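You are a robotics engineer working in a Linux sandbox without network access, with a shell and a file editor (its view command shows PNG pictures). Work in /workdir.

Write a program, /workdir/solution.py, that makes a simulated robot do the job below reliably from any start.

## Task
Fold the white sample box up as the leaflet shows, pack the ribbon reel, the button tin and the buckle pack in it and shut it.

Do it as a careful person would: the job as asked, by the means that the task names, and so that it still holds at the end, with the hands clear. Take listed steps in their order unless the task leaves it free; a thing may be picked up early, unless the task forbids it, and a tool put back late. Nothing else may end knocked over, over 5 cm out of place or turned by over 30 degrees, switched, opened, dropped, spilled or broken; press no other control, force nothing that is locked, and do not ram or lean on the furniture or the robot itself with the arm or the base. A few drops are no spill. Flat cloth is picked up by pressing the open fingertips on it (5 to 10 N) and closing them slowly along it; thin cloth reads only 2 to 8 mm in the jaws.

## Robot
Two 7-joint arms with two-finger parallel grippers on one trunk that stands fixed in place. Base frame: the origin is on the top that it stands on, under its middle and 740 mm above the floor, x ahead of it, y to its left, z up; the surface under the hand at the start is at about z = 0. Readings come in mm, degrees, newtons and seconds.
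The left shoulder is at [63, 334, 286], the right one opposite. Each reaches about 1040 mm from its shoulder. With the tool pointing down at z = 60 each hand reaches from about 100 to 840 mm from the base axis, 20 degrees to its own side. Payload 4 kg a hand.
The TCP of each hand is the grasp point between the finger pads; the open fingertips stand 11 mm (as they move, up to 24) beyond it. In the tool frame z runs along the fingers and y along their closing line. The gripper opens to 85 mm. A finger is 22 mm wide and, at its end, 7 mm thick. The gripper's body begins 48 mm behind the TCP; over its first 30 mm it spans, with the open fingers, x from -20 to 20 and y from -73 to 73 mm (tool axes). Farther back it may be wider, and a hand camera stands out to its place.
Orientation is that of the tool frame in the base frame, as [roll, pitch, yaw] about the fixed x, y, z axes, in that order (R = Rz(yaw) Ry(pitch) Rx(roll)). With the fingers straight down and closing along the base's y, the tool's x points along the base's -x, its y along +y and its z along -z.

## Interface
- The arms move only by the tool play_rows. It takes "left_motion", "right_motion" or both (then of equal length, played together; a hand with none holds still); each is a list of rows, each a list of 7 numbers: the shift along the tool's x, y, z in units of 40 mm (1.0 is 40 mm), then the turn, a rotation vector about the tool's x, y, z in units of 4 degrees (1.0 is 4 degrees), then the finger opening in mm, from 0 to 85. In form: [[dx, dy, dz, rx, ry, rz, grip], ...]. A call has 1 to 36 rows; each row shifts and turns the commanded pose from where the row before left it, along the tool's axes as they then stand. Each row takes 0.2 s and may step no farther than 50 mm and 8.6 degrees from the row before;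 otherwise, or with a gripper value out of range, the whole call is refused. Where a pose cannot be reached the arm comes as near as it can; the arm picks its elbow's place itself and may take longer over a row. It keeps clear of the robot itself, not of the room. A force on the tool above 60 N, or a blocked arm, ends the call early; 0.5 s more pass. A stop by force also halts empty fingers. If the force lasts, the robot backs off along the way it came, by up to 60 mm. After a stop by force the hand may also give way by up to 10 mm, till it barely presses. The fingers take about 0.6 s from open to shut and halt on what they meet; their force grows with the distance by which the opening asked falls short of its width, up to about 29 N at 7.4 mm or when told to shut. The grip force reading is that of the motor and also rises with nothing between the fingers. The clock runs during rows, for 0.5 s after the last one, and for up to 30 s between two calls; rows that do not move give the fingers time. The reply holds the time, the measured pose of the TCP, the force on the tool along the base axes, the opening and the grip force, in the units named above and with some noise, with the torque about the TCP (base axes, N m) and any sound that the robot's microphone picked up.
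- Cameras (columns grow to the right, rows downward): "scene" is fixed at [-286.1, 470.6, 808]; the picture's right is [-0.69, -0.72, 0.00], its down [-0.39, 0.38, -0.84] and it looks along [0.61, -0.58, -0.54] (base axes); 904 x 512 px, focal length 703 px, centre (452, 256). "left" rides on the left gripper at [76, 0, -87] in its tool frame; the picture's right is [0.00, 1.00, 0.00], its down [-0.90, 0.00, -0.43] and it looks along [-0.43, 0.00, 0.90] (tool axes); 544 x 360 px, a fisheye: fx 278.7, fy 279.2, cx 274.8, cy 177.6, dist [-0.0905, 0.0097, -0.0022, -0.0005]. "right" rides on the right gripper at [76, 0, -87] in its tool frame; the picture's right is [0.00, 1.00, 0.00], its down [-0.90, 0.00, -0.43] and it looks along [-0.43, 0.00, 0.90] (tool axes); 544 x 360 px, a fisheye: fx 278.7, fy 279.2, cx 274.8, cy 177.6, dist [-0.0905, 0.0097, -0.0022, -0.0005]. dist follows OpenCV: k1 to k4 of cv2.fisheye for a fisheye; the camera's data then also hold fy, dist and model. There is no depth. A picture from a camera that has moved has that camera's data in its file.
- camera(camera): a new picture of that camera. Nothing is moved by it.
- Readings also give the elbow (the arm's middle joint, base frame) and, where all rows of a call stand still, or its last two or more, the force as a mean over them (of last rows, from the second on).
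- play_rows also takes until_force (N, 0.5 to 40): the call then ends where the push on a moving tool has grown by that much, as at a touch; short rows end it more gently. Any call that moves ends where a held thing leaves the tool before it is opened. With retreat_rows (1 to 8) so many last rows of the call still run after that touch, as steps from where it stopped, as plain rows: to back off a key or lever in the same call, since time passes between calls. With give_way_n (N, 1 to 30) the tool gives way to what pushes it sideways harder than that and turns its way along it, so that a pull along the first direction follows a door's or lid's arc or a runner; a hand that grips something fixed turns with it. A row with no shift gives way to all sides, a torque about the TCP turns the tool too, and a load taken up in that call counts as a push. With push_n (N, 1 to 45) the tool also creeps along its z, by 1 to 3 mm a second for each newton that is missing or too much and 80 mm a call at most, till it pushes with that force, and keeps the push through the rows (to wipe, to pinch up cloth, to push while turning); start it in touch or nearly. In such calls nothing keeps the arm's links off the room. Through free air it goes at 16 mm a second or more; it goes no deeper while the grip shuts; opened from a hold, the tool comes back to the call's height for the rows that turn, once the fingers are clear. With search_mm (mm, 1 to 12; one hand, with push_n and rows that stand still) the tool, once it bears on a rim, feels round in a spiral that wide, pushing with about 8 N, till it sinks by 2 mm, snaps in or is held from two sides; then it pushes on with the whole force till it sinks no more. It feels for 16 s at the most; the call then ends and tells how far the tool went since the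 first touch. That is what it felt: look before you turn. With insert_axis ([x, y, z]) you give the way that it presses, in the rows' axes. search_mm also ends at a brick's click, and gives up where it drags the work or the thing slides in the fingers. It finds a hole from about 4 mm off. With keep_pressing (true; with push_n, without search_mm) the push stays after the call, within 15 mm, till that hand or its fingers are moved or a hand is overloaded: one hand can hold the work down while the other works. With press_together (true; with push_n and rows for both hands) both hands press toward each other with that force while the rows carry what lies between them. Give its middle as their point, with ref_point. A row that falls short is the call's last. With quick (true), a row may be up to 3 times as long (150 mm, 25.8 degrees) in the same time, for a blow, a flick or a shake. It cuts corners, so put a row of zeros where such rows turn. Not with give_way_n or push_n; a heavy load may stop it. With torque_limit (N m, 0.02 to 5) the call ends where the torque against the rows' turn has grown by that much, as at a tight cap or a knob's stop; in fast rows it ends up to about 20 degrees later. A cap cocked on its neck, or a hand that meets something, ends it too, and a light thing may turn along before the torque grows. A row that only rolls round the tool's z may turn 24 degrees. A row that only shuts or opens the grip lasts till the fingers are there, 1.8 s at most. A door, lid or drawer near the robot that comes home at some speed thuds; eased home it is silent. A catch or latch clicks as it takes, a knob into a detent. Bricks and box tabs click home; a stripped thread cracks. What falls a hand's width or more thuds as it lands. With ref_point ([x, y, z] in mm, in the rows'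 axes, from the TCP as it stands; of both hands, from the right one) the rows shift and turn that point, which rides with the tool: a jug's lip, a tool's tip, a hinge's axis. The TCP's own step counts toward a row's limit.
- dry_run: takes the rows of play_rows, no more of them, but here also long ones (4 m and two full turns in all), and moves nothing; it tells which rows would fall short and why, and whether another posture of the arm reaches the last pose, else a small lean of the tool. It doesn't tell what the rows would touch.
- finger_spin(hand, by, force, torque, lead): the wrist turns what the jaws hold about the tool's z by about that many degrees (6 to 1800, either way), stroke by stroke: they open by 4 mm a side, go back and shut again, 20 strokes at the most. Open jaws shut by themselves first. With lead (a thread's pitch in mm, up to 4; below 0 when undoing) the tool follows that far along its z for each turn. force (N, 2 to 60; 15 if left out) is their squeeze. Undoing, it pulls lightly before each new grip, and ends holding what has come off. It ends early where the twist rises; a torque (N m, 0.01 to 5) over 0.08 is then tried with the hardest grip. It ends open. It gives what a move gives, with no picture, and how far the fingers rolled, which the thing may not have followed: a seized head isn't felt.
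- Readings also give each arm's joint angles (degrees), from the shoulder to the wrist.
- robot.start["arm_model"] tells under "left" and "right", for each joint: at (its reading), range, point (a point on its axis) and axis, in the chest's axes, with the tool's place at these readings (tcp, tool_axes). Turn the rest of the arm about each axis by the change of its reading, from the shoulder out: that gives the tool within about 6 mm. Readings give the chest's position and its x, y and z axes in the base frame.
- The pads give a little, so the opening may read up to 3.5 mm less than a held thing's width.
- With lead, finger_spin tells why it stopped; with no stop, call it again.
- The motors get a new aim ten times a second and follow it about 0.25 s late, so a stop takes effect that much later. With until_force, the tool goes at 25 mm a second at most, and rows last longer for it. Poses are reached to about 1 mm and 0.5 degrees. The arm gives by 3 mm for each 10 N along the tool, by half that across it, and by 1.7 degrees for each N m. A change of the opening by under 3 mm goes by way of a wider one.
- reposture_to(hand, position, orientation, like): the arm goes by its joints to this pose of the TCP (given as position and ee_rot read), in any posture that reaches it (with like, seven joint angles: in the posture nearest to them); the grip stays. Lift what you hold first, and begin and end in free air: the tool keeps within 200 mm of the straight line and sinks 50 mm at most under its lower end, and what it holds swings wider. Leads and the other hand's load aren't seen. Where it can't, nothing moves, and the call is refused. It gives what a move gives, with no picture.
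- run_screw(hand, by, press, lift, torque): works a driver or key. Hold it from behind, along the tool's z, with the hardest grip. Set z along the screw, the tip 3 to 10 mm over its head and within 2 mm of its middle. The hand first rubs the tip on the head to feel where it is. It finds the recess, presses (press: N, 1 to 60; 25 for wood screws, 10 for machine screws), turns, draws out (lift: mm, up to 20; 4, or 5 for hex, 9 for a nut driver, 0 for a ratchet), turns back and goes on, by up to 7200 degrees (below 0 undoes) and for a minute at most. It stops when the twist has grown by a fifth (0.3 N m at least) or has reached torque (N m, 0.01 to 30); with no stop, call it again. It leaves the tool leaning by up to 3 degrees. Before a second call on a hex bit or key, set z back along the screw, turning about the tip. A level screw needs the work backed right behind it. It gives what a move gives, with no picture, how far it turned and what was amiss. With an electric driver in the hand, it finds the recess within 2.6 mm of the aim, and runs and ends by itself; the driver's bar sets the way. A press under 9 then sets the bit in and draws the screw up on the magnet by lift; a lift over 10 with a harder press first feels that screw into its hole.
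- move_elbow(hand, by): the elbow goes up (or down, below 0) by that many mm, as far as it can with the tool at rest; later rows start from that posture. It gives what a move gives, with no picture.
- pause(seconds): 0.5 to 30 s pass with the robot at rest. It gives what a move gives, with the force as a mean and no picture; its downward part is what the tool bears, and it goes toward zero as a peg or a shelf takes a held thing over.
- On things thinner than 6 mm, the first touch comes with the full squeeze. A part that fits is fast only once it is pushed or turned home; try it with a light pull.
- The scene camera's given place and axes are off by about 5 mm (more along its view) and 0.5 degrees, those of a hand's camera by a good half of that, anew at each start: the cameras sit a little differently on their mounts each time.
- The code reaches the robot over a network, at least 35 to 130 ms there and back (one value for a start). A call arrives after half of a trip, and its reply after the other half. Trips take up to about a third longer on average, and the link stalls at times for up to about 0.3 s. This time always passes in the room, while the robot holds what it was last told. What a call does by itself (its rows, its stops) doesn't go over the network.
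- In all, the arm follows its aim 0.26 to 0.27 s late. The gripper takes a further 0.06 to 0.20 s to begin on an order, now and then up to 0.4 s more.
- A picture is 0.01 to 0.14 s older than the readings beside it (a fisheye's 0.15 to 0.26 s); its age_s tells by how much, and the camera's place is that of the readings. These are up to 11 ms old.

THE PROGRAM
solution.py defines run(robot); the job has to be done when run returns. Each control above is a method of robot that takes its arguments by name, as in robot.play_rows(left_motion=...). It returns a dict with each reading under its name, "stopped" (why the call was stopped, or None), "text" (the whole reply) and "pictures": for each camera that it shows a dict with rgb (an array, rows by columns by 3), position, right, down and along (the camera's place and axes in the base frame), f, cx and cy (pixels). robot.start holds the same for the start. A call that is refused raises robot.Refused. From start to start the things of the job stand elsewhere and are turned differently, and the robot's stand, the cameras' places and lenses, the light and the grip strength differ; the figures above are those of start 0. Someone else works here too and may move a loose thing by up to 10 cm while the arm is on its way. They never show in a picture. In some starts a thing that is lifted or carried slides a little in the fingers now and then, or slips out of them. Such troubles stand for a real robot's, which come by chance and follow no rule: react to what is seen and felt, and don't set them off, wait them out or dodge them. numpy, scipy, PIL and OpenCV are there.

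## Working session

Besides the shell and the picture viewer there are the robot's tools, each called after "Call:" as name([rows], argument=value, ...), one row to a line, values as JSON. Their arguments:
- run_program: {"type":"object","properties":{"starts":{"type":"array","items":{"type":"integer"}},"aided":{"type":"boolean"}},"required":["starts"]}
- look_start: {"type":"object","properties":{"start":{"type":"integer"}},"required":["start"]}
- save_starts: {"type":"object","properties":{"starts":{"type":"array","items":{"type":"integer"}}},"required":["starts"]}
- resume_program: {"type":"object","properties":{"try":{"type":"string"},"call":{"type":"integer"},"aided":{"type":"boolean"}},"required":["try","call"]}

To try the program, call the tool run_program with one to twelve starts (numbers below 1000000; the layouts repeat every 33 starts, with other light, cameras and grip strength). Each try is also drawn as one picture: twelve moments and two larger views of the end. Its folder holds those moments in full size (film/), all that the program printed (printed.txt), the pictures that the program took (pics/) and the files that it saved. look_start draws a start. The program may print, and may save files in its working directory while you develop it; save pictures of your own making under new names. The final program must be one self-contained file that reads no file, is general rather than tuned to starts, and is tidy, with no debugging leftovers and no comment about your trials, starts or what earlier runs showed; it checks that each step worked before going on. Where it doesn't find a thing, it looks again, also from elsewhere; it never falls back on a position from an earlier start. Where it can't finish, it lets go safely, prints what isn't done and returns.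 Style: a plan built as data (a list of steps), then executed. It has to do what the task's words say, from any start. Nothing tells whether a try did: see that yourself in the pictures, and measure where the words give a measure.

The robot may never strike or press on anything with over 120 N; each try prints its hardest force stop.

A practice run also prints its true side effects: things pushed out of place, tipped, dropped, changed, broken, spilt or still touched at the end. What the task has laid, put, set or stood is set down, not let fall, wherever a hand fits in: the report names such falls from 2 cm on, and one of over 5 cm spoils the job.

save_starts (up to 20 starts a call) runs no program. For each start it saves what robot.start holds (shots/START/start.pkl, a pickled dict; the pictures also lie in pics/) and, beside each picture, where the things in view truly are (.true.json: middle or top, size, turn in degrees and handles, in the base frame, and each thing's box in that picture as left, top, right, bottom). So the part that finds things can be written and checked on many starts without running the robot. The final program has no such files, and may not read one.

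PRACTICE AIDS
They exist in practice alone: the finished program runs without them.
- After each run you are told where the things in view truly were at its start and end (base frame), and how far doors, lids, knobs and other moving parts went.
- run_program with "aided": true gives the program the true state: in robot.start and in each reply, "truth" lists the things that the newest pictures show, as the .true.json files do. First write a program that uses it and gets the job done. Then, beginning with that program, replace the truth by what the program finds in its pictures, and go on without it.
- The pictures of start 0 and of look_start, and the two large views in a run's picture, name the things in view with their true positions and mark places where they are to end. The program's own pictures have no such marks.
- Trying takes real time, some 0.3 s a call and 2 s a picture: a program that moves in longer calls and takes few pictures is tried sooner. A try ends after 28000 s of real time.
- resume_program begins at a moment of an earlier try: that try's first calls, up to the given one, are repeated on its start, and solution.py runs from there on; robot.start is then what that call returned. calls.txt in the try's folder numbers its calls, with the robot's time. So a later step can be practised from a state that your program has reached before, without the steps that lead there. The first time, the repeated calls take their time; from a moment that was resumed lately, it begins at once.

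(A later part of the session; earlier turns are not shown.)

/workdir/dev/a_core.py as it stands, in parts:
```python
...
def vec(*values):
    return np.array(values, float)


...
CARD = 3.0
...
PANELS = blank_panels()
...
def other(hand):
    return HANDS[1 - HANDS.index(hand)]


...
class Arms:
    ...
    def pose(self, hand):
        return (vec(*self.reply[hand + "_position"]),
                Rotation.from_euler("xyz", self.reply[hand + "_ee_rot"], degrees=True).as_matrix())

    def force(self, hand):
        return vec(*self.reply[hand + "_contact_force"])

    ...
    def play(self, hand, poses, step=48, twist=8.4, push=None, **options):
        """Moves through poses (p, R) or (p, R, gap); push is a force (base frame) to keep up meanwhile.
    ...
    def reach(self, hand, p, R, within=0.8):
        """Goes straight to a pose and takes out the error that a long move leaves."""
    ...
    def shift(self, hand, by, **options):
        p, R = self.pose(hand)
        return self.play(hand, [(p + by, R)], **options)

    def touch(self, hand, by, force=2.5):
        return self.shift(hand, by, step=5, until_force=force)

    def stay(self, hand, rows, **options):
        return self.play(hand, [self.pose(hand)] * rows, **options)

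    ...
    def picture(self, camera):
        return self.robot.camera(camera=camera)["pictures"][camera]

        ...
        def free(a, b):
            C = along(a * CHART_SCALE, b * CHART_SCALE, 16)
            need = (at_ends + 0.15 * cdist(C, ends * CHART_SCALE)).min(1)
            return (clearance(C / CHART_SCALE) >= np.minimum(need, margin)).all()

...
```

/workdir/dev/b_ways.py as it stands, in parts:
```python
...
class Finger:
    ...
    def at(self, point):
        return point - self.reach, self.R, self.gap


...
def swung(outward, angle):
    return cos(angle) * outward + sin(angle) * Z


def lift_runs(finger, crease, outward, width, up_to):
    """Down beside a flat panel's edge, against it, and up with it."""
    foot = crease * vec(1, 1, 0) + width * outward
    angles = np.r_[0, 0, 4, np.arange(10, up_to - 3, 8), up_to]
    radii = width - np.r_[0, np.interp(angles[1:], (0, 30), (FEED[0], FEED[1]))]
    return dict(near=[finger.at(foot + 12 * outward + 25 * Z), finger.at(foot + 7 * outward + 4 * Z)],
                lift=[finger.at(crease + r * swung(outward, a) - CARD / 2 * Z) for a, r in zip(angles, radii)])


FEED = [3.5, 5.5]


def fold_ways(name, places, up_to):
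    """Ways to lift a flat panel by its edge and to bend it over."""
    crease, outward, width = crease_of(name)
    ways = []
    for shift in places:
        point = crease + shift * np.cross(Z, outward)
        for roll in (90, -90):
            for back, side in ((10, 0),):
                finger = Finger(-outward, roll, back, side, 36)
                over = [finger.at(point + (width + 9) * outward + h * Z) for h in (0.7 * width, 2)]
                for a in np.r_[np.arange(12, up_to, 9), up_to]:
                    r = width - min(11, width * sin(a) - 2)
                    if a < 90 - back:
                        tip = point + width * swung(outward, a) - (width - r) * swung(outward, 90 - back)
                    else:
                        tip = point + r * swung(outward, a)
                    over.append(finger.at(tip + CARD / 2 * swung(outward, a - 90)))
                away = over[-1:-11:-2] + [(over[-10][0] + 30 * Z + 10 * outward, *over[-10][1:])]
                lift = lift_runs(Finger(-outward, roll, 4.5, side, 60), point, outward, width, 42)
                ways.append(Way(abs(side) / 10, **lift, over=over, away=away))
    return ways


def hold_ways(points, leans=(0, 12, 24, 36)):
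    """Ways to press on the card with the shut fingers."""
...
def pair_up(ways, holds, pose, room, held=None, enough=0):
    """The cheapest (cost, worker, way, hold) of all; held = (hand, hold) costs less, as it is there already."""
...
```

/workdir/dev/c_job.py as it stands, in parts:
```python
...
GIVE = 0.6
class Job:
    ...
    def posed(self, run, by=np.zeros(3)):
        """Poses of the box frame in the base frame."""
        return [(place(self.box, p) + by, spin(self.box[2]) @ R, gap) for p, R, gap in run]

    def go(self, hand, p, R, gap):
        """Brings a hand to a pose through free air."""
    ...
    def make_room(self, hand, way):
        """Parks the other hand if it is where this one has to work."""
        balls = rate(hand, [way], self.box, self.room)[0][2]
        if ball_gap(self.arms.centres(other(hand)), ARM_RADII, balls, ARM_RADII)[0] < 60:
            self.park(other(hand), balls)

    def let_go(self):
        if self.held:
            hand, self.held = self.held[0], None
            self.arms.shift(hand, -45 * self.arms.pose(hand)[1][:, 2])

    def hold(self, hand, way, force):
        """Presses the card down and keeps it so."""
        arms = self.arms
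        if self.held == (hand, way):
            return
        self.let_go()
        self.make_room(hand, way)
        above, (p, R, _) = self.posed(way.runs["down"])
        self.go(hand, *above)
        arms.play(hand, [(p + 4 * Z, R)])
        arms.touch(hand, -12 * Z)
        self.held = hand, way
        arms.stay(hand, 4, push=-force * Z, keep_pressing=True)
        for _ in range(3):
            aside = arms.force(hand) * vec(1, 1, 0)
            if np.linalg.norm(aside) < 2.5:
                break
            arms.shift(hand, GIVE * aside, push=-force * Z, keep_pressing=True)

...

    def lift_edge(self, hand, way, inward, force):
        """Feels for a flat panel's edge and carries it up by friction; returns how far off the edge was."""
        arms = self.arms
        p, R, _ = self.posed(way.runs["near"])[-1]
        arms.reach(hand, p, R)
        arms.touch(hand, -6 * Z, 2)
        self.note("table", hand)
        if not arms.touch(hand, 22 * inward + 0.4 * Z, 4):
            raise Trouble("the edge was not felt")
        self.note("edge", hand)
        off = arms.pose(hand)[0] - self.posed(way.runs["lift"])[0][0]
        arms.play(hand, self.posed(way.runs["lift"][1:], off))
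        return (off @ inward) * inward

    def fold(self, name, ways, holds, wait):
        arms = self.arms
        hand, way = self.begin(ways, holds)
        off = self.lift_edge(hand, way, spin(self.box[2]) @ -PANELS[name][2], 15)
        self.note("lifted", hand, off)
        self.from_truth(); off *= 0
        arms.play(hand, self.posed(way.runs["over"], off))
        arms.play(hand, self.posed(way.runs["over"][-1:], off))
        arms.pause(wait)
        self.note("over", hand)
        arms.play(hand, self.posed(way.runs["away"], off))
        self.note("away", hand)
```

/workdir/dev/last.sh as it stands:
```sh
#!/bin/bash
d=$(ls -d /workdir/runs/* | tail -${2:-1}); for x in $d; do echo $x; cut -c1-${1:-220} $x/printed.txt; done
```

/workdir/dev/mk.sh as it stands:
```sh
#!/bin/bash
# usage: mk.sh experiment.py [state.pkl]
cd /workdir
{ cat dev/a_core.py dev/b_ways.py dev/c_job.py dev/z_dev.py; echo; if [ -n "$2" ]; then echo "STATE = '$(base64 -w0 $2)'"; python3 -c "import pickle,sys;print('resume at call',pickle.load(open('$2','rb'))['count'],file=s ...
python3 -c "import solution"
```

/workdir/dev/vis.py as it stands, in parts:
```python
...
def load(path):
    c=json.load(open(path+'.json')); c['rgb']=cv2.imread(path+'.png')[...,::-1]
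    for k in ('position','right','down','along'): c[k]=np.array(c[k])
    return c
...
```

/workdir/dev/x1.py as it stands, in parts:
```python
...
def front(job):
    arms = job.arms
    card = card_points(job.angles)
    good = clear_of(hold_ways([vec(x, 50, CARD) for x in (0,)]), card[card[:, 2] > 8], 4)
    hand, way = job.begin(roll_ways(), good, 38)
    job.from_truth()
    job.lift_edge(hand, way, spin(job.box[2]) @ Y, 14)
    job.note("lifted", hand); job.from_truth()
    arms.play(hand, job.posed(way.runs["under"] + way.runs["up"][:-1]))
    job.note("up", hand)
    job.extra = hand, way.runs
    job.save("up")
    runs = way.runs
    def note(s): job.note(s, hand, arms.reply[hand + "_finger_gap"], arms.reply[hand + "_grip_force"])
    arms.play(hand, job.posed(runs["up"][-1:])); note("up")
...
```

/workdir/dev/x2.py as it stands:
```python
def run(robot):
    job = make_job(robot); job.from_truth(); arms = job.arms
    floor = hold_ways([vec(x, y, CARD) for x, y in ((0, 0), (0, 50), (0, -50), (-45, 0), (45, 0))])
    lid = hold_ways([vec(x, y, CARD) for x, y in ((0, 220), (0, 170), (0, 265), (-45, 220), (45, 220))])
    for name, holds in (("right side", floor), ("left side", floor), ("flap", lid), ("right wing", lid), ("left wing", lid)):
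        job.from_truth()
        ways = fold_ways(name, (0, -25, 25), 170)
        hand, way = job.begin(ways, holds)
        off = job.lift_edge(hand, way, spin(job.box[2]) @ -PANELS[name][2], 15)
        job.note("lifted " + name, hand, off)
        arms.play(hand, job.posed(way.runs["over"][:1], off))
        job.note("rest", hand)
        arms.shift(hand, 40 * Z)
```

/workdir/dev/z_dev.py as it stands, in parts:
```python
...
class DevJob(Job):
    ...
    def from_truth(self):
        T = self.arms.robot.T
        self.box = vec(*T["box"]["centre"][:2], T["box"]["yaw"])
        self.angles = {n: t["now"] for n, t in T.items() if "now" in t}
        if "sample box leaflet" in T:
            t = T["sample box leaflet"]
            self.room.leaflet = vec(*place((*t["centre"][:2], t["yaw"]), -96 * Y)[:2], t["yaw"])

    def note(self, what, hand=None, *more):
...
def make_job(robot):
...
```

View /workdir/start0/pics/000_scene.png

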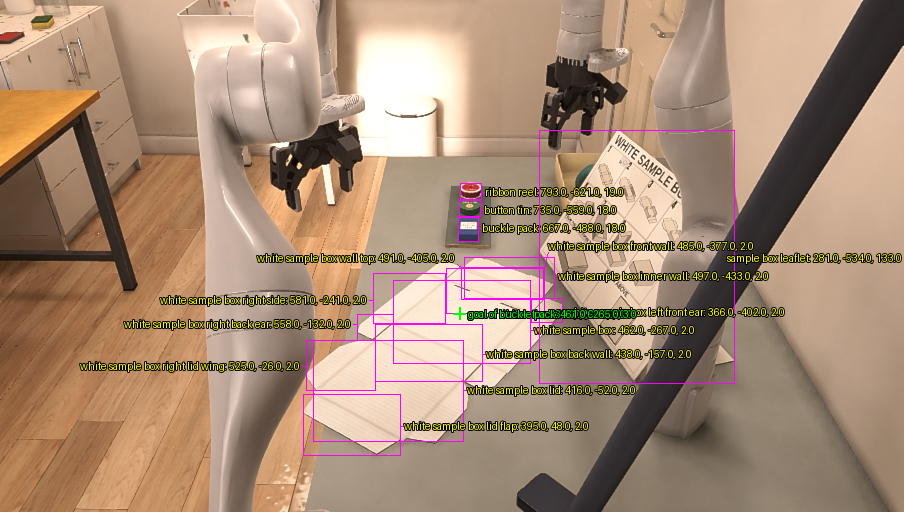

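```bash
cd /workdir && dev/last.sh 200 2; ls runs/035_start25; ls tmp | head -80; python3 -c "
import json
for t in json.load(open('shots/0/pics/000_scene.true.json')) if 0 else []: print(t)
"; ls shots/0 shots/0/pics
```

```text
/workdir/runs/035_start25
[12 t17] table right tcp[127.5 -26.6  21.8] F[-0.6  0.1 -0.1] H[ 0.7  0.3 36.2] | 505 -286 29  
[13 t18] edge right tcp[118.8 -27.7  21.4] F[2.1 0.  0.3] H[ 1.3  0.2 35.8] | 505 -286 29  
[14 t20] lifted right side right tcp[101.5 -27.8  53.5] F[-0.6  0.3 -1. ] H[ 0.8  0.9 36.5] [-0.7 -0.4  0. ] | 505 -286 29  
[15 t21] rest right tcp[143.3 -22.3  62. ] F[ 0.3  0.4 -1.4] H[-0.1  0.2 35.3] | 505 -286 29  
[22 t30] table right tcp[-126.2  -23.    21.6] F[-0.1 -0.4  0.2] H[-0.1  0.9 38.4] | 505 -286 29  
[23 t31] edge right tcp[-124.7  -22.9   21.6] F[ 0.3 -1.   0.4] H[ 1.   2.  37.7] | 505 -286 29  
[24 t33] lifted left side right tcp[-107.   -23.    52.9] F[ 0.3 -0.4 -0.4] H[ 1.1  1.  38.3] [-4.4 -2.5 -0. ] | 505 -286 29  
[25 t34] rest right tcp[-149.6  -26.5   62.1] F[-0.  -0.1 -0.2] H[ 0.6  1.5 37.8] | 505 -286 29  
[37 t51] table left tcp[-24.3 321.3  21.8] F[-0.6  1.2 -0.1] H[-0.5 -1.9 35.8] | 494 -276 29  
[38 t52] edge left tcp[-25.4 314.5  21.3] F[-0.9  1.9  0.8] H[-0.5 -1.7 34.6] | 494 -276 29  
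[39 t55] lifted flap left tcp[-25.6 305.5  43.7] F[-1.7 10.5  3.3] H[ 0.  -0.8 35.5] [ 0.1 -0.1  0. ] | 494 -276 29  flap=33
[40 t56] rest left tcp[-25.5 332.   57.3] F[-0.6 -0.6 -0.2] H[-0.4 -2.  35.9] | 494 -276 29  flap=11
[53 t75] table left tcp[109.1 254.4  19.7] F[ 0.7 -0.3 -0.7] H[ 0.3  0.2 37.1] | 494 -276 29  
[54 t76] edge left tcp[104.4 254.6  20.5] F[ 0.7 -0.3 -0.6] H[-0.7  1.3 37.2] | 494 -276 29  
[55 t78] lifted right wing left tcp[ 91.  253.8  43.2] F[-0.7  0.4  0.5] H[ 0.8  0.1 37. ] [ 0.7  0.4 -0. ] | 494 -276 29  
[56 t80] rest left tcp[128.3 258.1  57.3] F[ 0.2  0.9 -0.3] H[-0.3  0.7 38.1] | 494 -276 29  
[69 t100] table left tcp[-111.3  255.6   21.7] F[-0.5 -0.1  0.1] H[-1.   1.  36.9] | 494 -277 30  
[70 t101] edge left tcp[-99.  257.9  24.2] F[1.1 0.3 3. ] H[-1.6  0.5 36.6] | 494 -277 30  
[71 t103] lifted left wing left tcp[-85.9 256.2  45.9] F[ 0.9  0.5 -0.2] H[-0.9  0.8 36.9] [3.9 2.3 0. ] | 494 -277 30  
[72 t105] rest left tcp[-121.8  255.5   55.3] F[0.1 0.6 0.5] H[-2.   0.9 36. ] | 494 -277 30  
/workdir/runs/035_start29
[10 t14] table right tcp[126.5 -23.9  21.5] F[-0.7  0.5  1.4] H[-3.1  5.7 36.2] | 523 -334 11  
[11 t15] edge right tcp[118.6 -23.5  22.5] F[1.2 0.4 0.4] H[-2.8  5.5 36. ] | 523 -334 11  
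[12 t18] lifted right side right tcp[100.9 -22.5  53.7] F[ 0.8 -0.2  0.1] H[-3.   6.4 37.6] [-0.9 -0.2  0. ] | 523 -334 11  rs=3
[13 t19] rest right tcp[141.9 -25.2  62.2] F[-0.   0.5  0.5] H[-3.2  7.  38. ] | 523 -334 11  
[25 t40] table right tcp[-126.   -26.2   21.5] F[0.  0.1 0.3] H[-0.6  3.  34.9] | 506 -316 11  
[26 t41] edge right tcp[-125.1  -26.1   21.7] F[-0.5 -0.1  0. ] H[-3.   3.1 36.1] | 506 -316 11  
[27 t43] lifted left side right tcp[-107.6  -25.    52.9] F[-0.5 -0.4  0.4] H[-1.2  3.1 35.6] [-5.4 -1.1 -0. ] | 506 -316 11  
[28 t44] rest right tcp[-151.6  -23.8   62.9] F[-0.5 -0.6 -1. ] H[-1.3  3.6 37. ] | 506 -316 11  
[41 t67] table left tcp[-25.2 321.2  21.2] F[ 0.2  0.3 -0.2] H[-0.2 -0.7 36. ] | 506 -298 12  
[42 t68] edge left tcp[-25.6 314.7  21.3] F[0.  1.5 0.4] H[ 0.1 -0.3 36.8] | 506 -298 12  
[43 t70] lifted flap left tcp[-25.4 306.3  45. ] F[ 0.2 10.9  1.4] H[-0.  -0.5 37.1] [-0.   0.1 -0. ] | 506 -298 12  flap=34
[44 t72] rest left tcp[-24.9 332.1  58. ] F[ 0.6  0.2 -0.3] H[-0.2 -1.  37.2] | 506 -298 12  flap=11
[58 t96] table left tcp[110.1 254.7  20.2] F[ 0.3 -0.4 -0.4] H[-1.1  0.2 36.1] | 507 -298 12  
[59 t97] edge left tcp[105.9 255.6  19.3] F[ 0.5  0.7 -0.2] H[-1.6  1.4 36.7] | 507 -298 12  
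[60 t99] lifted right wing left tcp[ 96.1 255.8  45.4] F[ 7.9 -2.4  0.5] H[-1.7  0.8 36.1] [ 2.3  0.5 -0. ] | 507 -298 12  rw=39
[61 t100] rest left tcp[124.7 254.3  52. ] F[-0.5  0.   0.2] H[-1.3  0.3 36. ] | 507 -298 12  rw=15
[76 t126] table left tcp[-111.2  255.6   21.6] F[ 0.9 -0.5  1. ] H[-0.2 -0.5 37.2] | 506 -299 12  
[77 t127] edge left tcp[-106.1  256.    21.8] F[-2.1 -0.5 -0.4] H[-0.8  0.7 37.5] | 506 -299 12  
[78 t129] lifted left wing left tcp[-97.7 255.8  43.4] F[-12.1   4.3   1.2] H[-1.3 -0.  38.1] [-2.5 -0.5 -0. ] | 506 -299 12  lw=32
[79 t130] rest left tcp[-122.8  255.7   55.4] F[ 0.7  0.3 -0.2] H[-0.5  0.1 37.7] | 507 -299 12  lw=10
calls.txt
film
film.png
pics
printed.txt
solution.py
maps.png
maps.py
shots/0:
pics
start.pkl

shots/0/pics:
000_left.json
000_left.png
000_left.true.json
000_right.json
000_right.png
000_right.true.json
000_scene.json
000_scene.png
000_scene.true.json
```

```bash
cd /workdir && python3 - <<'E'
import re
s=open('dev/b_ways.py').read()
old=s[s.index("def lift_runs"):s.index("def fold_ways")]
new='''def lift_runs(finger, crease, outward, width, up_to):
    """Down beside a flat panel's edge, against it, and up with it."""
    foot = crease * vec(1, 1, 0) + width * outward
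    angles = np.linspace(0, up_to, int(up_to / 14) + 1)
    radii = width - np.interp(angles, (0, 42), (0, 2))
    return dict(near=[finger.at(foot + 12 * outward + 25 * Z), finger.at(foot + 7 * outward + 4 * Z)],
                lift=[finger.at(crease + r * swung(outward, a) - CARD / 2 * Z) for a, r in zip(angles, radii)])


'''
s=s.replace(old,new)
open('dev/b_ways.py','w').write(s)
s=open('dev/c_job.py').read()
old=s[s.index("    def lift_edge"):s.index("    def fold(")]
new='''    def lift_edge(self, hand, way, inward, force):
        """Presses a fingertip against a flat panel's edge and carries it up by friction."""
        arms = self.arms
        p, R, _ = self.posed(way.runs["near"])[-1]
        arms.reach(hand, p, R)
        arms.touch(hand, -7 * Z, 2)
        self.note("table", hand)
        table = arms.pose(hand)[0][2]
        arms.shift(hand, 10 * inward - 1.2 * Z, step=5)
        for _ in range(4):
            felt = arms.force(hand)
            self.note("edge", hand, arms.reply[hand + "_finger_gap"])
            missing = force + felt @ inward
            if missing < 3:
                break
            arms.shift(hand, min(missing / 2.6, 5) * inward + np.clip(felt[2] - 3, -3, 6) / 3.3 * Z)
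        off = arms.pose(hand)[0] - self.posed(way.runs["lift"])[0][0]
        arms.play(hand, self.posed(way.runs["lift"][1:], off + 1.5 * Z))
        return (off @ inward) * inward

'''
s=s.replace(old,new)
open('dev/c_job.py','w').write(s)
E
sed -i 's/PANELS\[name\]\[2\], 15)/PANELS[name][2], 16)/' dev/x2.py; dev/mk.sh x2.py
```

```text
(no output)
```

Call:
run_program(starts=[25,29,27], aided=true)

```text
start 25: the program ran to its end; ended at 120 s after 91 calls; force stops 0; side effects: trim box lid is still touched; picture: runs/036_start25/film.png
truly, at the start (base frame, mm): white sample box middle [504.0, -284.0, 2.0], turned 29.0 degrees; ribbon reel middle [742.0, -441.0, 19.0], turned 125.0 degrees; white sample box inside top [503.0, -283.0, 3.0], turned 29.0 degrees; button tin middle [673.0, -490.0, 18.0], turned 125.0 degrees; buckle pack middle [593.0, -547.0, 18.0], turned 125.0 degrees; sample box leaflet middle [249.0, -569.0, 133.0], turned 148.0 degrees; white sample box right lid wing middle [493.0, -36.0, 2.0], turned to 0.0 degrees (shut 90.0, open 0.0); white sample box right back ear middle [556.0, -127.0, 2.0], turned to 0.0 degrees (shut 90.0, open 0.0); white sample box left front ear middle [452.0, -442.0, 2.0], turned to -0.0 degrees (shut 90.0, open 0.0); white sample box left side middle [397.0, -344.0, 2.0], turned to 0.0 degrees (shut 90.0, open 0.0); white sample box lid middle [397.0, -93.0, 2.0], turned to 0.0 degrees (shut 90.0, open 0.0); white sample box back wall middle [449.0, -186.0, 2.0], turned to -0.0 degrees (shut 90.0, open 0.0); white sample box lid flap middle [347.0, -3.0, 2.0], turned to 0.0 degrees (shut 90.0, open 0.0); white sample box front wall middle [559.0, -383.0, 2.0], turned to -0.0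 degrees (shut 90.0, open 0.0); white sample box wall top middle [573.0, -408.0, 2.0], turned to -0.0 degrees (shut 90.0, open 0.0); white sample box right side middle [611.0, -225.0, 2.0], turned to 0.0 degrees (shut 90.0, open 0.0)
truly, at the end (base frame, mm): white sample box middle [493.0, -278.0, 2.0], turned 29.0 degrees; ribbon reel middle [742.0, -441.0, 19.0], turned 125.0 degrees; white sample box inside top [492.0, -277.0, 3.0], turned 29.0 degrees; button tin middle [673.0, -490.0, 18.0], turned 125.0 degrees; buckle pack middle [593.0, -547.0, 18.0], turned 125.0 degrees; white sample box lid middle [388.0, -86.0, 1.0], turned to 0.2 degrees (shut 90.0, open 0.0); white sample box right lid wing middle [484.0, -30.0, 6.0], turned to 13.3 degrees (shut 90.0, open 0.0); white sample box left lid wing middle [289.0, -136.0, 7.0], turned to 16.3 degrees (shut 90.0, open 0.0); white sample box back wall middle [439.0, -180.0, 2.0], turned to -0.2 degrees (shut 90.0, open 0.0); white sample box lid flap middle [340.0, 3.0, 8.0], turned to 18.4 degrees (shut 90.0, open 0.0); white sample box right back ear middle [546.0, -122.0, 9.0], turned to 0.1 degrees (shut 90.0, open 0.0); white sample box left back ear middle [333.0, -238.0, 8.0], turned to 0.3 degrees (shut 90.0, open 0.0); white sample box right side middle [599.0, -221.0, 9.0], turned to 16.5 degrees (shut 90.0, open 0.0); white sample box left side middle [386.0, -336.0, 8.0], turned to 14.2 degrees (shut 90.0, open 0.0); white sample box front wall middle [547.0, -377.0, 2.0], turned to 0.4 degrees (shut 90.0, open 0.0); white sample box right front ear middle [653.0, -319.0, 9.0], turned to -0.1 degrees (shut 90.0, open 0.0)
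truly, parts that move: white sample box right lid wing turns from 90 (shut) to 0 (open) degrees: 0 at the start, 0 to 37.5 on the way, 13.3 at the end; white sample box right back ear turns from 90 (shut) to 0 (open) degrees: 0 at the start, 0 to 0.2 on the way, 0.1 at the end; white sample box left front ear turns from 90 (shut) to 0 (open) degrees: -0 at the start, -0 to -0 on the way, -0 at the end; white sample box left side turns from 90 (shut) to 0 (open) degrees: 0 at the start, 0 to 39.4 on the way, 14.2 at the end; white sample box lid turns from 90 (shut) to 0 (open) degrees: 0 at the start, -0.5 to 0.2 on the way, 0.2 at the end; white sample box back wall turns from 90 (shut) to 0 (open) degrees: -0 at the start, -0.2 to 0.4 on the way, -0.2 at the end; white sample box lid flap turns from 90 (shut) to 0 (open) degrees: 0 at the start, 0 to 45.3 on the way, 18.4 at the end; white sample box front wall turns from 90 (shut) to 0 (open) degrees: -0 at the start, -0 to 0.5 on the way, 0.4 at the end
[-103.6  -25.4   53.7] F[-10.6  -1.9   3.5] H[-1.1  3.4 37.9] [2.6 1.4 0. ] | 505 -288 29  ls=39
[29 t37] rest right tcp[-132.5  -26.1   65.1] F[-0.1  0.3  0.3] H[ 0.7  2.1 35.4] | 505 -288 29  ls=14
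[43 t55] table left tcp[-24.4 321.8  21.8] F[ 0.5 -0.1  1.1] H[-0.1 -1.2 35.9] | 493 -279 28  
[44 t56] edge left tcp[-23.3 314.2  21. ] F[0.1 3.4 3.4] H[-1.6 -1.3 35.7] 61.1 | 493 -279 28  
[45 t57] edge left tcp[-23.3 313.1  20.3] F[ 1.1 11.3  5.2] H[-0.5 -1.4 36.2] 62.4 | 493 -279 28  
[46 t58] edge left tcp[-23.4 313.   20.2] F[ 0.8 11.7  4.5] H[ 0.3 -0.9 36.4] 62.9 | 493 -279 28  
[47 t59] edge left tcp[-23.4 312.8  20.2] F[ 0.2 14.   3.6] H[-0.7 -0.5 35.4] 62.9 | 493 -279 28  
[48 t60] lifted flap left tcp[-23.8 299.8  51.4] F[-1.8 10.9  6. ] H[ 0.5 -1.2 35.8] [ 0.8 -1.6  0. ] | 494 -279 29  flap=45
[49 t61] rest left tcp[-23.7 331.8  53.3] F[ 0.3 -0.3 -0.2] H[ 0.  -0.6 38.1] | 494 -279 29  flap=18
[63 t82] table left tcp[112.6 255.9  18.9] F[ 0.8 -0.3  0.6] H[-0.3 -0.8 36.3] | 494 -279 29  
[64 t84] edge left tcp[110.4 256.2  20.5] F[10.1  1.6  4.4] H[-0.5  0.8 34.3] 53.9 | 494 -279 29  rw=2
[65 t84] edge left tcp[106.6 256.   19.3] F[10.7 -0.2 -0.9] H[-0.4  0.5 36.4] 61.1 | 494 -279 29  
[66 t86] edge left tcp[106.6 256.   19.4] F[11.7  0.5  2.6] H[-0.7 -0.6 36.7] 60.7 | 494 -279 29  
[67 t87] edge left tcp[105.9 256.   18.6] F[12.1  1.4  1.8] H[-0.1 -0.6 36.1] 62.1 | 494 -279 29  
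   STOP 69 stopped in row 3 (left hand): the held thing left the tool; the commanded pose is now the measured one
[70 t90] lifted right wing left tcp[ 97.5 257.8  45. ] F[ 5.4  2.7 -1.1] H[-1.7  0.  39.4] [ 1.8  1.  -0. ] | 495 -278 29  rw=38
[71 t91] rest left tcp[123.  250.9  55.7] F[-0.4  0.3 -0.3] H[-2.  -0.4 39. ] | 495 -278 29  rw=13
[84 t113] table left tcp[-110.2  255.4   21.4] F[0.6 0.5 0.5] H[-0.2  1.3 36.9] | 494 -279 29  
[85 t114] edge left tcp[-105.4  255.3   20.7] F[-7.   0.7  3.1] H[-0.3  1.7 37.4] 61.7 | 494 -279 29  
[86 t115] edge left tcp[-104.5  255.2   20.4] F[-10.5  -0.9   2.7] H[-0.3  1.2 36.7] 63.2 | 494 -279 29  
[87 t116] edge left tcp[-104.1  255.3   20.3] F[-12.   -1.1   2. ] H[ 0.8  1.6 37. ] 63.7 | 494 -279 29  
[88 t117] edge left tcp[-103.4  256.1   20.1] F[-13.4  -0.6   1.6] H[-0.2  2.2 35.6] 63.7 | 494 -279 29  
[89 t118] lifted left wing left tcp[-91.7 257.6  48.6] F[-11.3   0.4   3.5] H[ 0.2  0.9 37.9] [0.2 0.1 0. ] | 493 -278 29  lw=42
[90 t119] rest left tcp[-117.4  255.2   53.7] F[-0.4  0.  -0.7] H[ 0.7  1.5 37.6] | 493 -278 29  lw=16

start 29: the program ran to its end; ended at 137 s after 92 calls; force stops 0; side effects: trim box lid is still touched; picture: runs/036_start29/film.png
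truly, at the start (base frame, mm): white sample box middle [521.0, -331.0, 2.0], turned 11.0 degrees; ribbon reel middle [684.0, -570.0, 19.0], turned -46.0 degrees; white sample box inside top [521.0, -329.0, 3.0], turned 11.0 degrees; button tin middle [745.0, -510.0, 18.0], turned -46.0 degrees; buckle pack middle [815.0, -442.0, 18.0], turned -46.0 degrees; white sample box lid flap middle [459.0, -15.0, 2.0], turned to 0.0 degrees (shut 90.0, open 0.0); white sample box left lid wing middle [368.0, -134.0, 2.0], turned to 0.0 degrees (shut 90.0, open 0.0); sample box leaflet middle [279.0, -523.0, 133.0], turned 118.0 degrees; white sample box lid middle [479.0, -115.0, 2.0], turned to -0.0 degrees (shut 90.0, open 0.0); white sample box left front ear middle [423.0, -465.0, 2.0], turned to -0.0 degrees (shut 90.0, open 0.0); white sample box left side middle [401.0, -354.0, 2.0], turned to 0.0 degrees (shut 90.0, open 0.0); white sample box left back ear middle [380.0, -245.0, 2.0], turned to 0.0 degrees (shut 90.0, open 0.0); white sample box right lid wing middle [588.0, -91.0, 2.0], turned to 0.0 degrees (shut 90.0, open 0.0); white sample box back wall middle [499.0, -220.0, 2.0], turned to -0.0 degrees (shut 90.0, open 0.0); white sample box front wall middle [543.0, -441.0, 2.0], turned to -0.0 degrees (shut 90.0, open 0.0); white sample box wall top middle [548.0, -469.0, 2.0], turned to -0.0 degrees (shut 90.0, open 0.0)
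truly, at the end (base frame, mm): white sample box middle [514.0, -291.0, 2.0], turned 13.0 degrees; ribbon reel middle [684.0, -570.0, 19.0], turned -46.0 degrees; white sample box inside top [514.0, -289.0, 3.0], turned 13.0 degrees; button tin middle [745.0, -510.0, 18.0], turned -46.0 degrees; buckle pack middle [815.0, -442.0, 18.0], turned -46.0 degrees; white sample box lid middle [463.0, -77.0, 1.0], turned to 0.1 degrees (shut 90.0, open 0.0); white sample box right lid wing middle [570.0, -48.0, 7.0], turned to 15.8 degrees (shut 90.0, open 0.0); white sample box left lid wing middle [354.0, -100.0, 7.0], turned to 15.2 degrees (shut 90.0, open 0.0); white sample box back wall middle [488.0, -181.0, 2.0], turned to -0.2 degrees (shut 90.0, open 0.0); white sample box lid flap middle [439.0, 21.0, 8.0], turned to 17.0 degrees (shut 90.0, open 0.0); white sample box right back ear middle [605.0, -154.0, 10.0], turned to 0.1 degrees (shut 90.0, open 0.0); white sample box left back ear middle [371.0, -210.0, 10.0], turned to 0.3 degrees (shut 90.0, open 0.0); white sample box right side middle [631.0, -262.0, 10.0], turned to 19.4 degrees (shut 90.0, open 0.0); white sample box left side middle [396.0, -319.0, 10.0], turned to 18.0 degrees (shut 90.0, open 0.0); white sample box front wall middle [540.0, -400.0, 2.0], turned to 0.1 degrees (shut 90.0, open 0.0); white sample box right front ear middle [658.0, -372.0, 10.0], turned to -0.1 degrees (shut 90.0, open 0.0)
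truly, parts that move: white sample box lid flap turns from 90 (shut) to 0 (open) degrees: 0 at the start, 0 to 43.8 on the way, 17 at the end; white sample box left lid wing turns from 90 (shut) to 0 (open) degrees: 0 at the start, 0 to 40.7 on the way, 15.2 at the end; white sample box lid turns from 90 (shut) to 0 (open) degrees: -0 at the start, -0.4 to 0.2 on the way, 0.1 at the end; white sample box left front ear turns from 90 (shut) to 0 (open) degrees: -0 at the start, -0 to 0.3 on the way, 0.1 at the end; white sample box left side turns from 90 (shut) to 0 (open) degrees: 0 at the start, 0 to 45.8 on the way, 18 at the end; white sample box left back ear turns from 90 (shut) to 0 (open) degrees: 0 at the start, 0 to 0.4 on the way, 0.3 at the end; white sample box right lid wing turns from 90 (shut) to 0 (open) degrees: 0 at the start, 0 to 40.8 on the way, 15.8 at the end; white sample box back wall turns from 90 (shut) to 0 (open) degrees: -0 at the start, -0.2 to 0.3 on the way, -0.2 at the end
0.4] F[-14.9  -0.7   2.3] H[-0.1  2.8 36.6] 62.5 | 507 -316 11  
[34 t48] lifted left side right tcp[-99.2 -26.9  57. ] F[-13.6  -2.2   6.5] H[ 0.8  2.3 36.2] [3.1 0.6 0. ] | 509 -316 11  ls=46
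[35 t49] rest right tcp[-132.8  -26.7   63.4] F[ 0.2 -1.   0.1] H[ 1.   2.2 36.5] | 510 -316 11  ls=18
[47 t72] table left tcp[-24.4 320.8  21.3] F[ 0.5 -0.1  0.6] H[-1.3 -0.2 36.9] | 510 -289 12  
[48 t73] edge left tcp[-23.5 313.8  20.8] F[-0.3  4.6  4.9] H[-0.2 -0.4 36.5] 61.2 | 510 -289 12  
[49 t74] edge left tcp[-23.4 313.2  20.3] F[-0.9  8.9  6.6] H[-1.6 -0.1 36.9] 61.5 | 510 -289 12  
[50 t74] edge left tcp[-23.3 312.7  20. ] F[-0.9 12.9  6.4] H[-1.1 -0.3 37. ] 62.5 | 510 -289 12  
[51 t75] edge left tcp[-23.5 312.8  20. ] F[-2.1 14.1  3.6] H[-0.5 -0.1 37.1] 62.5 | 510 -289 12  
[52 t76] lifted flap left tcp[-25.3 298.9  50.5] F[-3.1 12.6  7.2] H[-0.3 -1.9 36.5] [ 0.4 -1.7  0. ] | 514 -291 13  flap=44
[53 t78] rest left tcp[-22.  328.3  56.4] F[ 0.4 -0.5 -0.4] H[-0.1 -1.5 36.9] | 514 -291 13  flap=17
[64 t99] table left tcp[110.2 255.1  19.2] F[ 0.7 -0.4 -0.6] H[-1.2  0.4 36.4] | 515 -290 13  
[65 t100] edge left tcp[106.2 255.7  19.1] F[ 8.8 -2.1  1. ] H[-0.6  0.4 36.3] 61.2 | 515 -290 13  
[66 t101] edge left tcp[105.  256.2  19. ] F[10.9 -2.5  1.5] H[-0.5  0.  36.6] 61.7 | 515 -290 13  
[67 t102] edge left tcp[103.9 256.8  19. ] F[11.3 -1.6  0.4] H[-1.1 -0.4 37.2] 61.7 | 515 -289 13  
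[68 t103] edge left tcp[103.3 257.5  19.3] F[13.8 -0.3  1.2] H[-1.8  0.2 37.5] 61.7 | 515 -289 13  rw=2
   STOP 69 stopped in row 3 (left hand): the held thing left the tool; the commanded pose is now the measured one
[70 t104] lifted right wing left tcp[ 92.7 259.1  46.4] F[ 6.3  1.4 -0.9] H[-3.5 -0.2 39.2] [-0.3 -0.1  0. ] | 516 -289 14  rw=41
[71 t105] rest left tcp[123.4 252.9  55.5] F[0.4 0.2 0.6] H[-4.2  0.2 37.7] | 516 -289 14  rw=16
[86 t130] table left tcp[-110.6  254.9   21.5] F[0.  0.5 0.1] H[-3.   0.3 36.8] | 515 -291 14  
[87 t132] edge left tcp[-106.3  254.7   21.1] F[-7.7 -0.3  0.8] H[-3.3 -0.  37.5] 61.4 | 515 -291 14  
[88 t132] edge left tcp[-105.6  254.5   21. ] F[-11.3   0.9   2.8] H[-2.3  0.2 36. ] 61.6 | 515 -291 14  
[89 t133] edge left tcp[-105.1  254.8   20.9] F[-13.6   0.2   2.9] H[-2.2 -0.2 36.1] 62.1 | 515 -291 14  
[90 t134] lifted left wing left tcp[-92.7 257.1  48.4] F[-12.4   2.4   4.6] H[-0.1 -0.1 37.8] [-1.5 -0.4 -0. ] | 514 -291 13  lw=41
[91 t136] rest left tcp[-118.9  253.1   54.2] F[-0.2  0.1 -0.2] H[-0.1  0.8 36.8] | 514 -291 13  lw=15

start 27: the program crashed; ended at 84 s after 65 calls; force stops 0; side effects: trim box lid is still touched; picture: runs/036_start27/film.png
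truly, at the start (base frame, mm): white sample box middle [447.0, -323.0, 2.0], turned 69.0 degrees; ribbon reel middle [914.0, -548.0, 19.0], turned 54.0 degrees; white sample box inside top [446.0, -323.0, 3.0], turned 69.0 degrees; button tin middle [846.0, -498.0, 18.0], turned 54.0 degrees; buckle pack middle [767.0, -440.0, 18.0], turned 54.0 degrees; white sample box left front ear middle [509.0, -478.0, 2.0], turned to -0.0 degrees (shut 90.0, open 0.0); white sample box left side middle [404.0, -437.0, 2.0], turned to 0.0 degrees (shut 90.0, open 0.0); sample box leaflet middle [263.0, -600.0, 133.0], turned 137.0 degrees; white sample box front wall middle [552.0, -364.0, 2.0], turned to -0.0 degrees (shut 90.0, open 0.0); white sample box wall top middle [579.0, -374.0, 2.0], turned to -0.0 degrees (shut 90.0, open 0.0); white sample box inner wall middle [606.0, -384.0, 2.0], turned to -0.0 degrees (shut 90.0, open 0.0); white sample box left back ear middle [299.0, -397.0, 2.0], turned to 0.0 degrees (shut 90.0, open 0.0); white sample box right side middle [491.0, -209.0, 2.0], turned to 0.0 degrees (shut 90.0, open 0.0); white sample box right back ear middle [387.0, -169.0, 2.0], turned to 0.0 degrees (shut 90.0, open 0.0); white sample box back wall middle [343.0, -283.0, 2.0], turned to -0.0 degrees (shut 90.0, open 0.0); white sample box right front ear middle [596.0, -250.0, 2.0], turned to -0.0 degrees (shut 90.0, open 0.0)
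truly, at the end (base frame, mm): white sample box middle [443.0, -309.0, 2.0], turned 70.0 degrees; ribbon reel middle [914.0, -548.0, 19.0], turned 54.0 degrees; white sample box inside top [441.0, -308.0, 3.0], turned 70.0 degrees; button tin middle [846.0, -498.0, 18.0], turned 54.0 degrees; buckle pack middle [767.0, -440.0, 18.0], turned 54.0 degrees; white sample box back wall middle [338.0, -270.0, 1.0], turned to -0.2 degrees (shut 90.0, open 0.0); white sample box lid middle [237.0, -233.0, 1.0], turned to 0.2 degrees (shut 90.0, open 0.0); white sample box right lid wing middle [272.0, -128.0, 6.0], turned to 12.8 degrees (shut 90.0, open 0.0); white sample box left back ear middle [297.0, -383.0, 10.0], turned to 0.2 degrees (shut 90.0, open 0.0); white sample box left lid wing middle [196.0, -337.0, 2.0], turned to 0.6 degrees (shut 90.0, open 0.0); white sample box right back ear middle [380.0, -157.0, 11.0], turned to 0.0 degrees (shut 90.0, open 0.0); white sample box lid flap middle [142.0, -198.0, 8.0], turned to 18.3 degrees (shut 90.0, open 0.0); white sample box left side middle [401.0, -422.0, 10.0], turned to 18.9 degrees (shut 90.0, open 0.0); white sample box right side middle [485.0, -196.0, 11.0], turned to 20.6 degrees (shut 90.0, open 0.0); white sample box front wall middle [548.0, -347.0, 2.0], turned to 0.4 degrees (shut 90.0, open 0.0); white sample box left front ear middle [507.0, -461.0, 10.0], turned to -0.1 degrees (shut 90.0, open 0.0)
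truly, parts that move: white sample box left front ear turns from 90 (shut) to 0 (open) degrees: -0 at the start, -0.1 to -0 on the way, -0.1 at the end; white sample box left side turns from 90 (shut) to 0 (open) degrees: 0 at the start, 0 to 47.1 on the way, 18.9 at the end; white sample box front wall turns from 90 (shut) to 0 (open) degrees: -0 at the start, -0 to 0.4 on the way, 0.4 at the end; white sample box wall top turns from 90 (shut) to 0 (open) degrees: -0 at the start, -0 to -0 on the way, -0 at the end; white sample box inner wall turns from 90 (shut) to 0 (open) degrees: -0 at the start, -0 to -0 on the way, -0 at the end; white sample box left back ear turns from 90 (shut) to 0 (open) degrees: 0 at the start, 0 to 0.3 on the way, 0.2 at the end; white sample box right side turns from 90 (shut) to 0 (open) degrees: 0 at the start, 0 to 49.9 on the way, 20.6 at the end; white sample box right back ear turns from 90 (shut) to 0 (open) degrees: 0 at the start, 0 to 0.1 on the way, 0 at the end
-328 69  
[30 t41] edge right tcp[-118.7  -24.7   21.4] F[-5.2  0.1  1.1] H[ 2.4  2.  36.7] 60.4 | 449 -328 69  
[31 t41] edge right tcp[-118.   -24.7   21.1] F[-11.    0.4   3.8] H[ 2.9  3.  36.9] 61.2 | 449 -328 69  
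[32 t42] edge right tcp[-117.7  -24.8   21. ] F[-12.8   0.    1.8] H[ 3.1  2.9 36.9] 61.6 | 449 -328 69  
[33 t43] edge right tcp[-117.3  -25.    21. ] F[-15.   -0.2   1.8] H[ 3.2  2.4 36.8] 61.6 | 449 -328 69  
[34 t44] lifted left side right tcp[-100.6  -25.3   57.9] F[-12.6  -0.7   6. ] H[ 3.6  2.9 36.7] [0.8 2.1 0. ] | 449 -328 69  ls=47
[35 t45] rest right tcp[-133.9  -24.6   60.4] F[-0.7  0.4 -0.5] H[ 2.6  2.5 37.4] | 449 -328 69  ls=19
[46 t59] table left tcp[ 26.2 322.2  21.7] F[-0.2  0.   0.2] H[-1.3 -1.8 39.7] | 443 -309 69  
[47 t60] edge left tcp[ 26.1 314.5  21.4] F[1.7 4.1 0.1] H[-1.4 -0.4 39.8] 59.8 | 443 -309 69  
[48 t61] edge left tcp[ 25.9 313.7  20.9] F[1.9 7.8 3.4] H[-1.  -0.6 39.5] 60.8 | 443 -309 69  
[49 t61] edge left tcp[ 25.8 313.2  20.5] F[ 2.8 12.2  3. ] H[-1.5 -1.2 39.1] 61.7 | 443 -309 69  
[50 t62] edge left tcp[ 25.8 312.9  20.3] F[ 3.4 13.5  3.8] H[-0.8 -1.3 39.7] 61.7 | 443 -309 69  
[51 t63] lifted flap left tcp[ 26.  300.8  50.7] F[ 4.1 13.5  7.2] H[-1.2 -2.  38.9] [ 1.5 -0.6  0. ] | 443 -309 69  flap=44
[52 t65] rest left tcp[ 23.7 327.3  54.8] F[-0.4 -0.5  0.6] H[-1.3 -0.9 40.2] | 443 -309 69  flap=18
[59 t78] table left tcp[110.4 256.8  21.6] F[-0.6  0.1  0.9] H[-1.6 -1.1 38.4] | 443 -309 69  
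[60 t79] edge left tcp[103.7 256.6  21.2] F[ 3.1 -1.9  4.4] H[-2.2 -1.8 38.9] 60.5 | 443 -309 69  
[61 t80] edge left tcp[102.9 256.2  20.6] F[10.9  1.4  5.3] H[-1.7 -0.6 38.3] 61.7 | 443 -309 69  
[62 t81] edge left tcp[102.5 256.2  20.3] F[13.5  1.9  5.1] H[-1.9 -1.3 39.2] 62.2 | 443 -309 69  
[63 t82] lifted right wing left tcp[ 92.7 257.5  46.2] F[15.3  3.   4.8] H[-3.8 -0.3 39.5] [-0.4 -1.   0. ] | 443 -309 70  rw=37
[64 t83] rest left tcp[118.1 254.2  55.8] F[ 0.1  0.6 -0.2] H[-1.7 -1.3 39.6] | 443 -309 70  rw=13
Traceback (most recent call last):
  File "solution.py", line 836, in run
    hand, way = job.begin(ways, holds)
                ~~~~~~~~~^^^^^^^^^^^^^
  File "solution.py", line 707, in begin
    raise Trouble("the hands can't get at it")
<run_path>.Trouble: the hands can't get at it
```

```bash
cd /workdir && cat > dev/x3.py <<'E'
def run(robot):
    job = make_job(robot); job.from_truth(); arms = job.arms
    floor = hold_ways([vec(x, y, CARD) for x, y in ((0, 0), (0, 50), (0, -50), (-45, 0), (45, 0))])
    lid = hold_ways([vec(x, y, CARD) for x, y in ((0, 220), (0, 170), (0, 265), (-45, 220), (45, 220))])
    def note(s, hand):
        p, R = arms.pose(hand); b = arms.robot.T["box"]
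        print(s, hand, p, arms.force(hand), "axis", R[:, 2]*100, b["centre"], b["yaw"], "box" in arms.robot.seen)
    for name, holds in (("right side", floor), ("left side", floor), ("flap", lid)):
        job.from_truth()
        ways = fold_ways(name, (0, -25, 25), 170)
        cost, worker, _, way = pair_up(ways, holds, job.box, job.room)
        hand = other(worker); force = 38
        job.make_room(hand, way)
        above, (p, R, _) = job.posed(way.runs["down"])
        job.go(hand, *above); note("above", hand)
        arms.play(hand, [(p + 4 * Z, R)])
        arms.touch(hand, -12 * Z); note("touch", hand)
        arms.stay(hand, 4, push=-force * Z, keep_pressing=True); note("press", hand)
        for _ in range(3):
            aside = arms.force(hand) * vec(1, 1, 0)
            if np.linalg.norm(aside) < 2.5:
                break
            arms.shift(hand, GIVE * aside, push=-force * Z, keep_pressing=True); note("ease", hand)
        arms.shift(hand, -45 * arms.pose(hand)[1][:, 2]); note("let go", hand)
        arms.picture("scene"); note("look", hand)
E
dev/mk.sh x3.py
```

```text
(no output)
```

Call:
run_program(starts=[29], aided=true)

```text
start 29: the program ran to its end; ended at 37 s after 24 calls; force stops 0; side effects: none; picture: runs/037_start29/film.png
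truly, at the start (base frame, mm): white sample box middle [521.0, -331.0, 2.0], turned 11.0 degrees; ribbon reel middle [684.0, -570.0, 19.0], turned -46.0 degrees; white sample box inside top [521.0, -329.0, 3.0], turned 11.0 degrees; button tin middle [745.0, -510.0, 18.0], turned -46.0 degrees; buckle pack middle [815.0, -442.0, 18.0], turned -46.0 degrees; white sample box lid flap middle [459.0, -15.0, 2.0], turned to 0.0 degrees (shut 90.0, open 0.0); white sample box left lid wing middle [368.0, -134.0, 2.0], turned to 0.0 degrees (shut 90.0, open 0.0); sample box leaflet middle [279.0, -523.0, 133.0], turned 118.0 degrees; white sample box lid middle [479.0, -115.0, 2.0], turned to -0.0 degrees (shut 90.0, open 0.0); white sample box left front ear middle [423.0, -465.0, 2.0], turned to -0.0 degrees (shut 90.0, open 0.0); white sample box left side middle [401.0, -354.0, 2.0], turned to 0.0 degrees (shut 90.0, open 0.0); white sample box left back ear middle [380.0, -245.0, 2.0], turned to 0.0 degrees (shut 90.0, open 0.0); white sample box right lid wing middle [588.0, -91.0, 2.0], turned to 0.0 degrees (shut 90.0, open 0.0); white sample box back wall middle [499.0, -220.0, 2.0], turned to -0.0 degrees (shut 90.0, open 0.0); white sample box front wall middle [543.0, -441.0, 2.0], turned to -0.0 degrees (shut 90.0, open 0.0); white sample box wall top middle [548.0, -469.0, 2.0], turned to -0.0 degrees (shut 90.0, open 0.0)
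truly, at the end (base frame, mm): white sample box middle [512.0, -307.0, 2.0], turned 11.0 degrees; ribbon reel middle [684.0, -570.0, 19.0], turned -46.0 degrees; white sample box inside top [512.0, -306.0, 3.0], turned 11.0 degrees; button tin middle [745.0, -510.0, 18.0], turned -46.0 degrees; buckle pack middle [815.0, -442.0, 18.0], turned -46.0 degrees; white sample box right lid wing middle [580.0, -68.0, 2.0], turned to 0.4 degrees (shut 90.0, open 0.0); white sample box lid middle [471.0, -92.0, 2.0], turned to 0.1 degrees (shut 90.0, open 0.0); white sample box right back ear middle [611.0, -175.0, 2.0], turned to 0.3 degrees (shut 90.0, open 0.0); white sample box back wall middle [491.0, -197.0, 2.0], turned to -0.1 degrees (shut 90.0, open 0.0); white sample box lid flap middle [451.0, 9.0, 2.0], turned to 0.1 degrees (shut 90.0, open 0.0); white sample box left lid wing middle [360.0, -110.0, 2.0], turned to 0.0 degrees (shut 90.0, open 0.0); white sample box right side middle [632.0, -284.0, 2.0], turned to 0.4 degrees (shut 90.0, open 0.0); white sample box left back ear middle [371.0, -221.0, 2.0], turned to 0.6 degrees (shut 90.0, open 0.0); white sample box left side middle [392.0, -331.0, 2.0], turned to 0.6 degrees (shut 90.0, open 0.0); white sample box right front ear middle [654.0, -395.0, 2.0], turned to 0.3 degrees (shut 90.0, open 0.0); white sample box front wall middle [534.0, -418.0, 2.0], turned to 0.3 degrees (shut 90.0, open 0.0)
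truly, parts that move: white sample box lid flap turns from 90 (shut) to 0 (open) degrees: 0 at the start, 0 to 0.1 on the way, 0.1 at the end; white sample box left lid wing turns from 90 (shut) to 0 (open) degrees: 0 at the start, 0 to 0 on the way, 0 at the end; white sample box lid turns from 90 (shut) to 0 (open) degrees: -0 at the start, -0.2 to 0.1 on the way, 0.1 at the end; white sample box left front ear turns from 90 (shut) to 0 (open) degrees: -0 at the start, -0 to 0.4 on the way, 0.4 at the end; white sample box left side turns from 90 (shut) to 0 (open) degrees: 0 at the start, 0 to 0.6 on the way, 0.6 at the end; white sample box left back ear turns from 90 (shut) to 0 (open) degrees: 0 at the start, 0 to 0.6 on the way, 0.6 at the end; white sample box right lid wing turns from 90 (shut) to 0 (open) degrees: 0 at the start, 0 to 0.4 on the way, 0.4 at the end; white sample box back wall turns from 90 (shut) to 0 (open) degrees: -0 at the start, -0.1 to 0.2 on the way, -0.1 at the end
above left [ 486.2 -254.    61.7] [-0.5 -0.5 -0.6] axis [ 38.9 -44.4 -80.7] [521.0, -331.0, 2.0] 11.0 True
touch left [ 503.6 -271.8   28.5] [-0.3  1.1  1. ] axis [ 38.  -44.3 -81.2] [521.0, -331.0, 2.0] 11.0 True
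press left [ 505.  -274.    26.8] [-6.5  9.3 26.2] axis [ 38.6 -46.1 -79.9] [523.0, -333.0, 2.0] 11.0 True
ease left [ 504.8 -273.7   26.7] [-1.4  2.9 27.6] axis [ 39.5 -47.2 -78.8] [523.0, -333.0, 2.0] 11.0 True
ease left [ 504.7 -273.5   26.6] [ 0.1  1.2 31.8] axis [ 39.8 -47.8 -78.3] [523.0, -333.0, 1.0] 11.0 True
let go left [ 481.8 -242.3   31.6] [-0.2 -1.  -0.5] axis [ 37.9 -44.4 -81.2] [511.0, -318.0, 2.0] 11.0 True
look left [ 481.8 -242.3   31.6] [-0.2 -1.  -0.5] axis [ 37.9 -44.4 -81.2] [511.0, -318.0, 2.0] 11.0 True
above left [ 513.9 -233.9   61.2] [ 0.3  1.  -0.4] axis [-19.2 -55.9 -80.7] [511.0, -318.0, 2.0] 11.0 True
touch left [ 507.1 -256.5   28.7] [-0.2 -0.5  0.9] axis [-19.4 -55.3 -81. ] [511.0, -318.0, 2.0] 11.0 True
press left [ 508.8 -258.3   28. ] [-6.1  8.9 27.1] axis [-19.3 -56.7 -80.1] [512.0, -320.0, 2.0] 11.0 True
ease left [ 508.5 -258.1   28. ] [-1.9  1.3 30.1] axis [-18.3 -57.9 -79.4] [512.0, -320.0, 1.0] 11.0 True
let go left [ 512.7 -223.4   34.1] [-0.6 -0.1  0.1] axis [-19.2 -55.6 -80.9] [512.0, -307.0, 2.0] 11.0 True
look left [ 512.7 -223.4   34.1] [-0.6 -0.1  0.1] axis [-19.2 -55.6 -80.9] [512.0, -307.0, 2.0] 11.0 True
above right [549.4 -93.6  60.3] [ 0.7 -0.5  0.3] axis [-55.6  19.  -80.9] [512.0, -307.0, 2.0] 11.0 True
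touch right [527.6 -88.5  28.9] [0.4 0.7 0. ] axis [-55.5  19.3 -80.9] [512.0, -307.0, 2.0] 11.0 True
press right [528.  -88.6  27.8] [-11.4  -6.6  37.3] axis [-56.5  19.6 -80.2] [512.0, -307.0, 2.0] 11.0 True
ease right [527.2 -88.9  28.1] [ 2.2  0.5 34. ] axis [-54.4  20.4 -81.4] [512.0, -307.0, 2.0] 11.0 True
let go right [ 544.5 -101.9   42.5] [-0.2  0.7 -0.7] axis [-55.6  19.  -80.9] [512.0, -307.0, 2.0] 11.0 True
look right [ 544.5 -101.9   42.5] [-0.2  0.7 -0.7] axis [-55.6  19.  -80.9] [512.0, -307.0, 2.0] 11.0 True
```

```bash
cd /workdir && python3 - <<'E'
s=open('dev/c_job.py').read()
old=s[s.index("    def let_go"):s.index("    def hold(")]
new='''    def let_go(self):
        """The pressing hand aims well below the table, so it rises straight until it is free."""
        if self.held:
            hand, self.held = self.held[0], None
            p, R = self.arms.pose(hand)
            self.arms.shift(hand, 38 * Z)
            self.arms.play(hand, [(p - 45 * R[:, 2], R)])

'''
s=s.replace(old,new)
s=s.replace('''            self.note("edge", hand, arms.reply[hand + "_finger_gap"])\n''','').replace('''        self.note("table", hand)\n        table = arms.pose(hand)[0][2]\n''','')
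s=s.replace("arms.shift(hand, 10 * inward - 1.2 * Z, step=5)","arms.shift(hand, 12 * inward - 1.2 * Z, step=5)").replace("min(missing / 2.6, 5)","min(missing / 2, 5)")
s=s.replace("-PANELS[name][2], 15)","-PANELS[name][2], 16)")
open('dev/c_job.py','w').write(s)
E
sed -i 's/@ Y, 14)/@ Y, 16)/' dev/x1.py; dev/mk.sh x1.py
```

```text
(no output)
```

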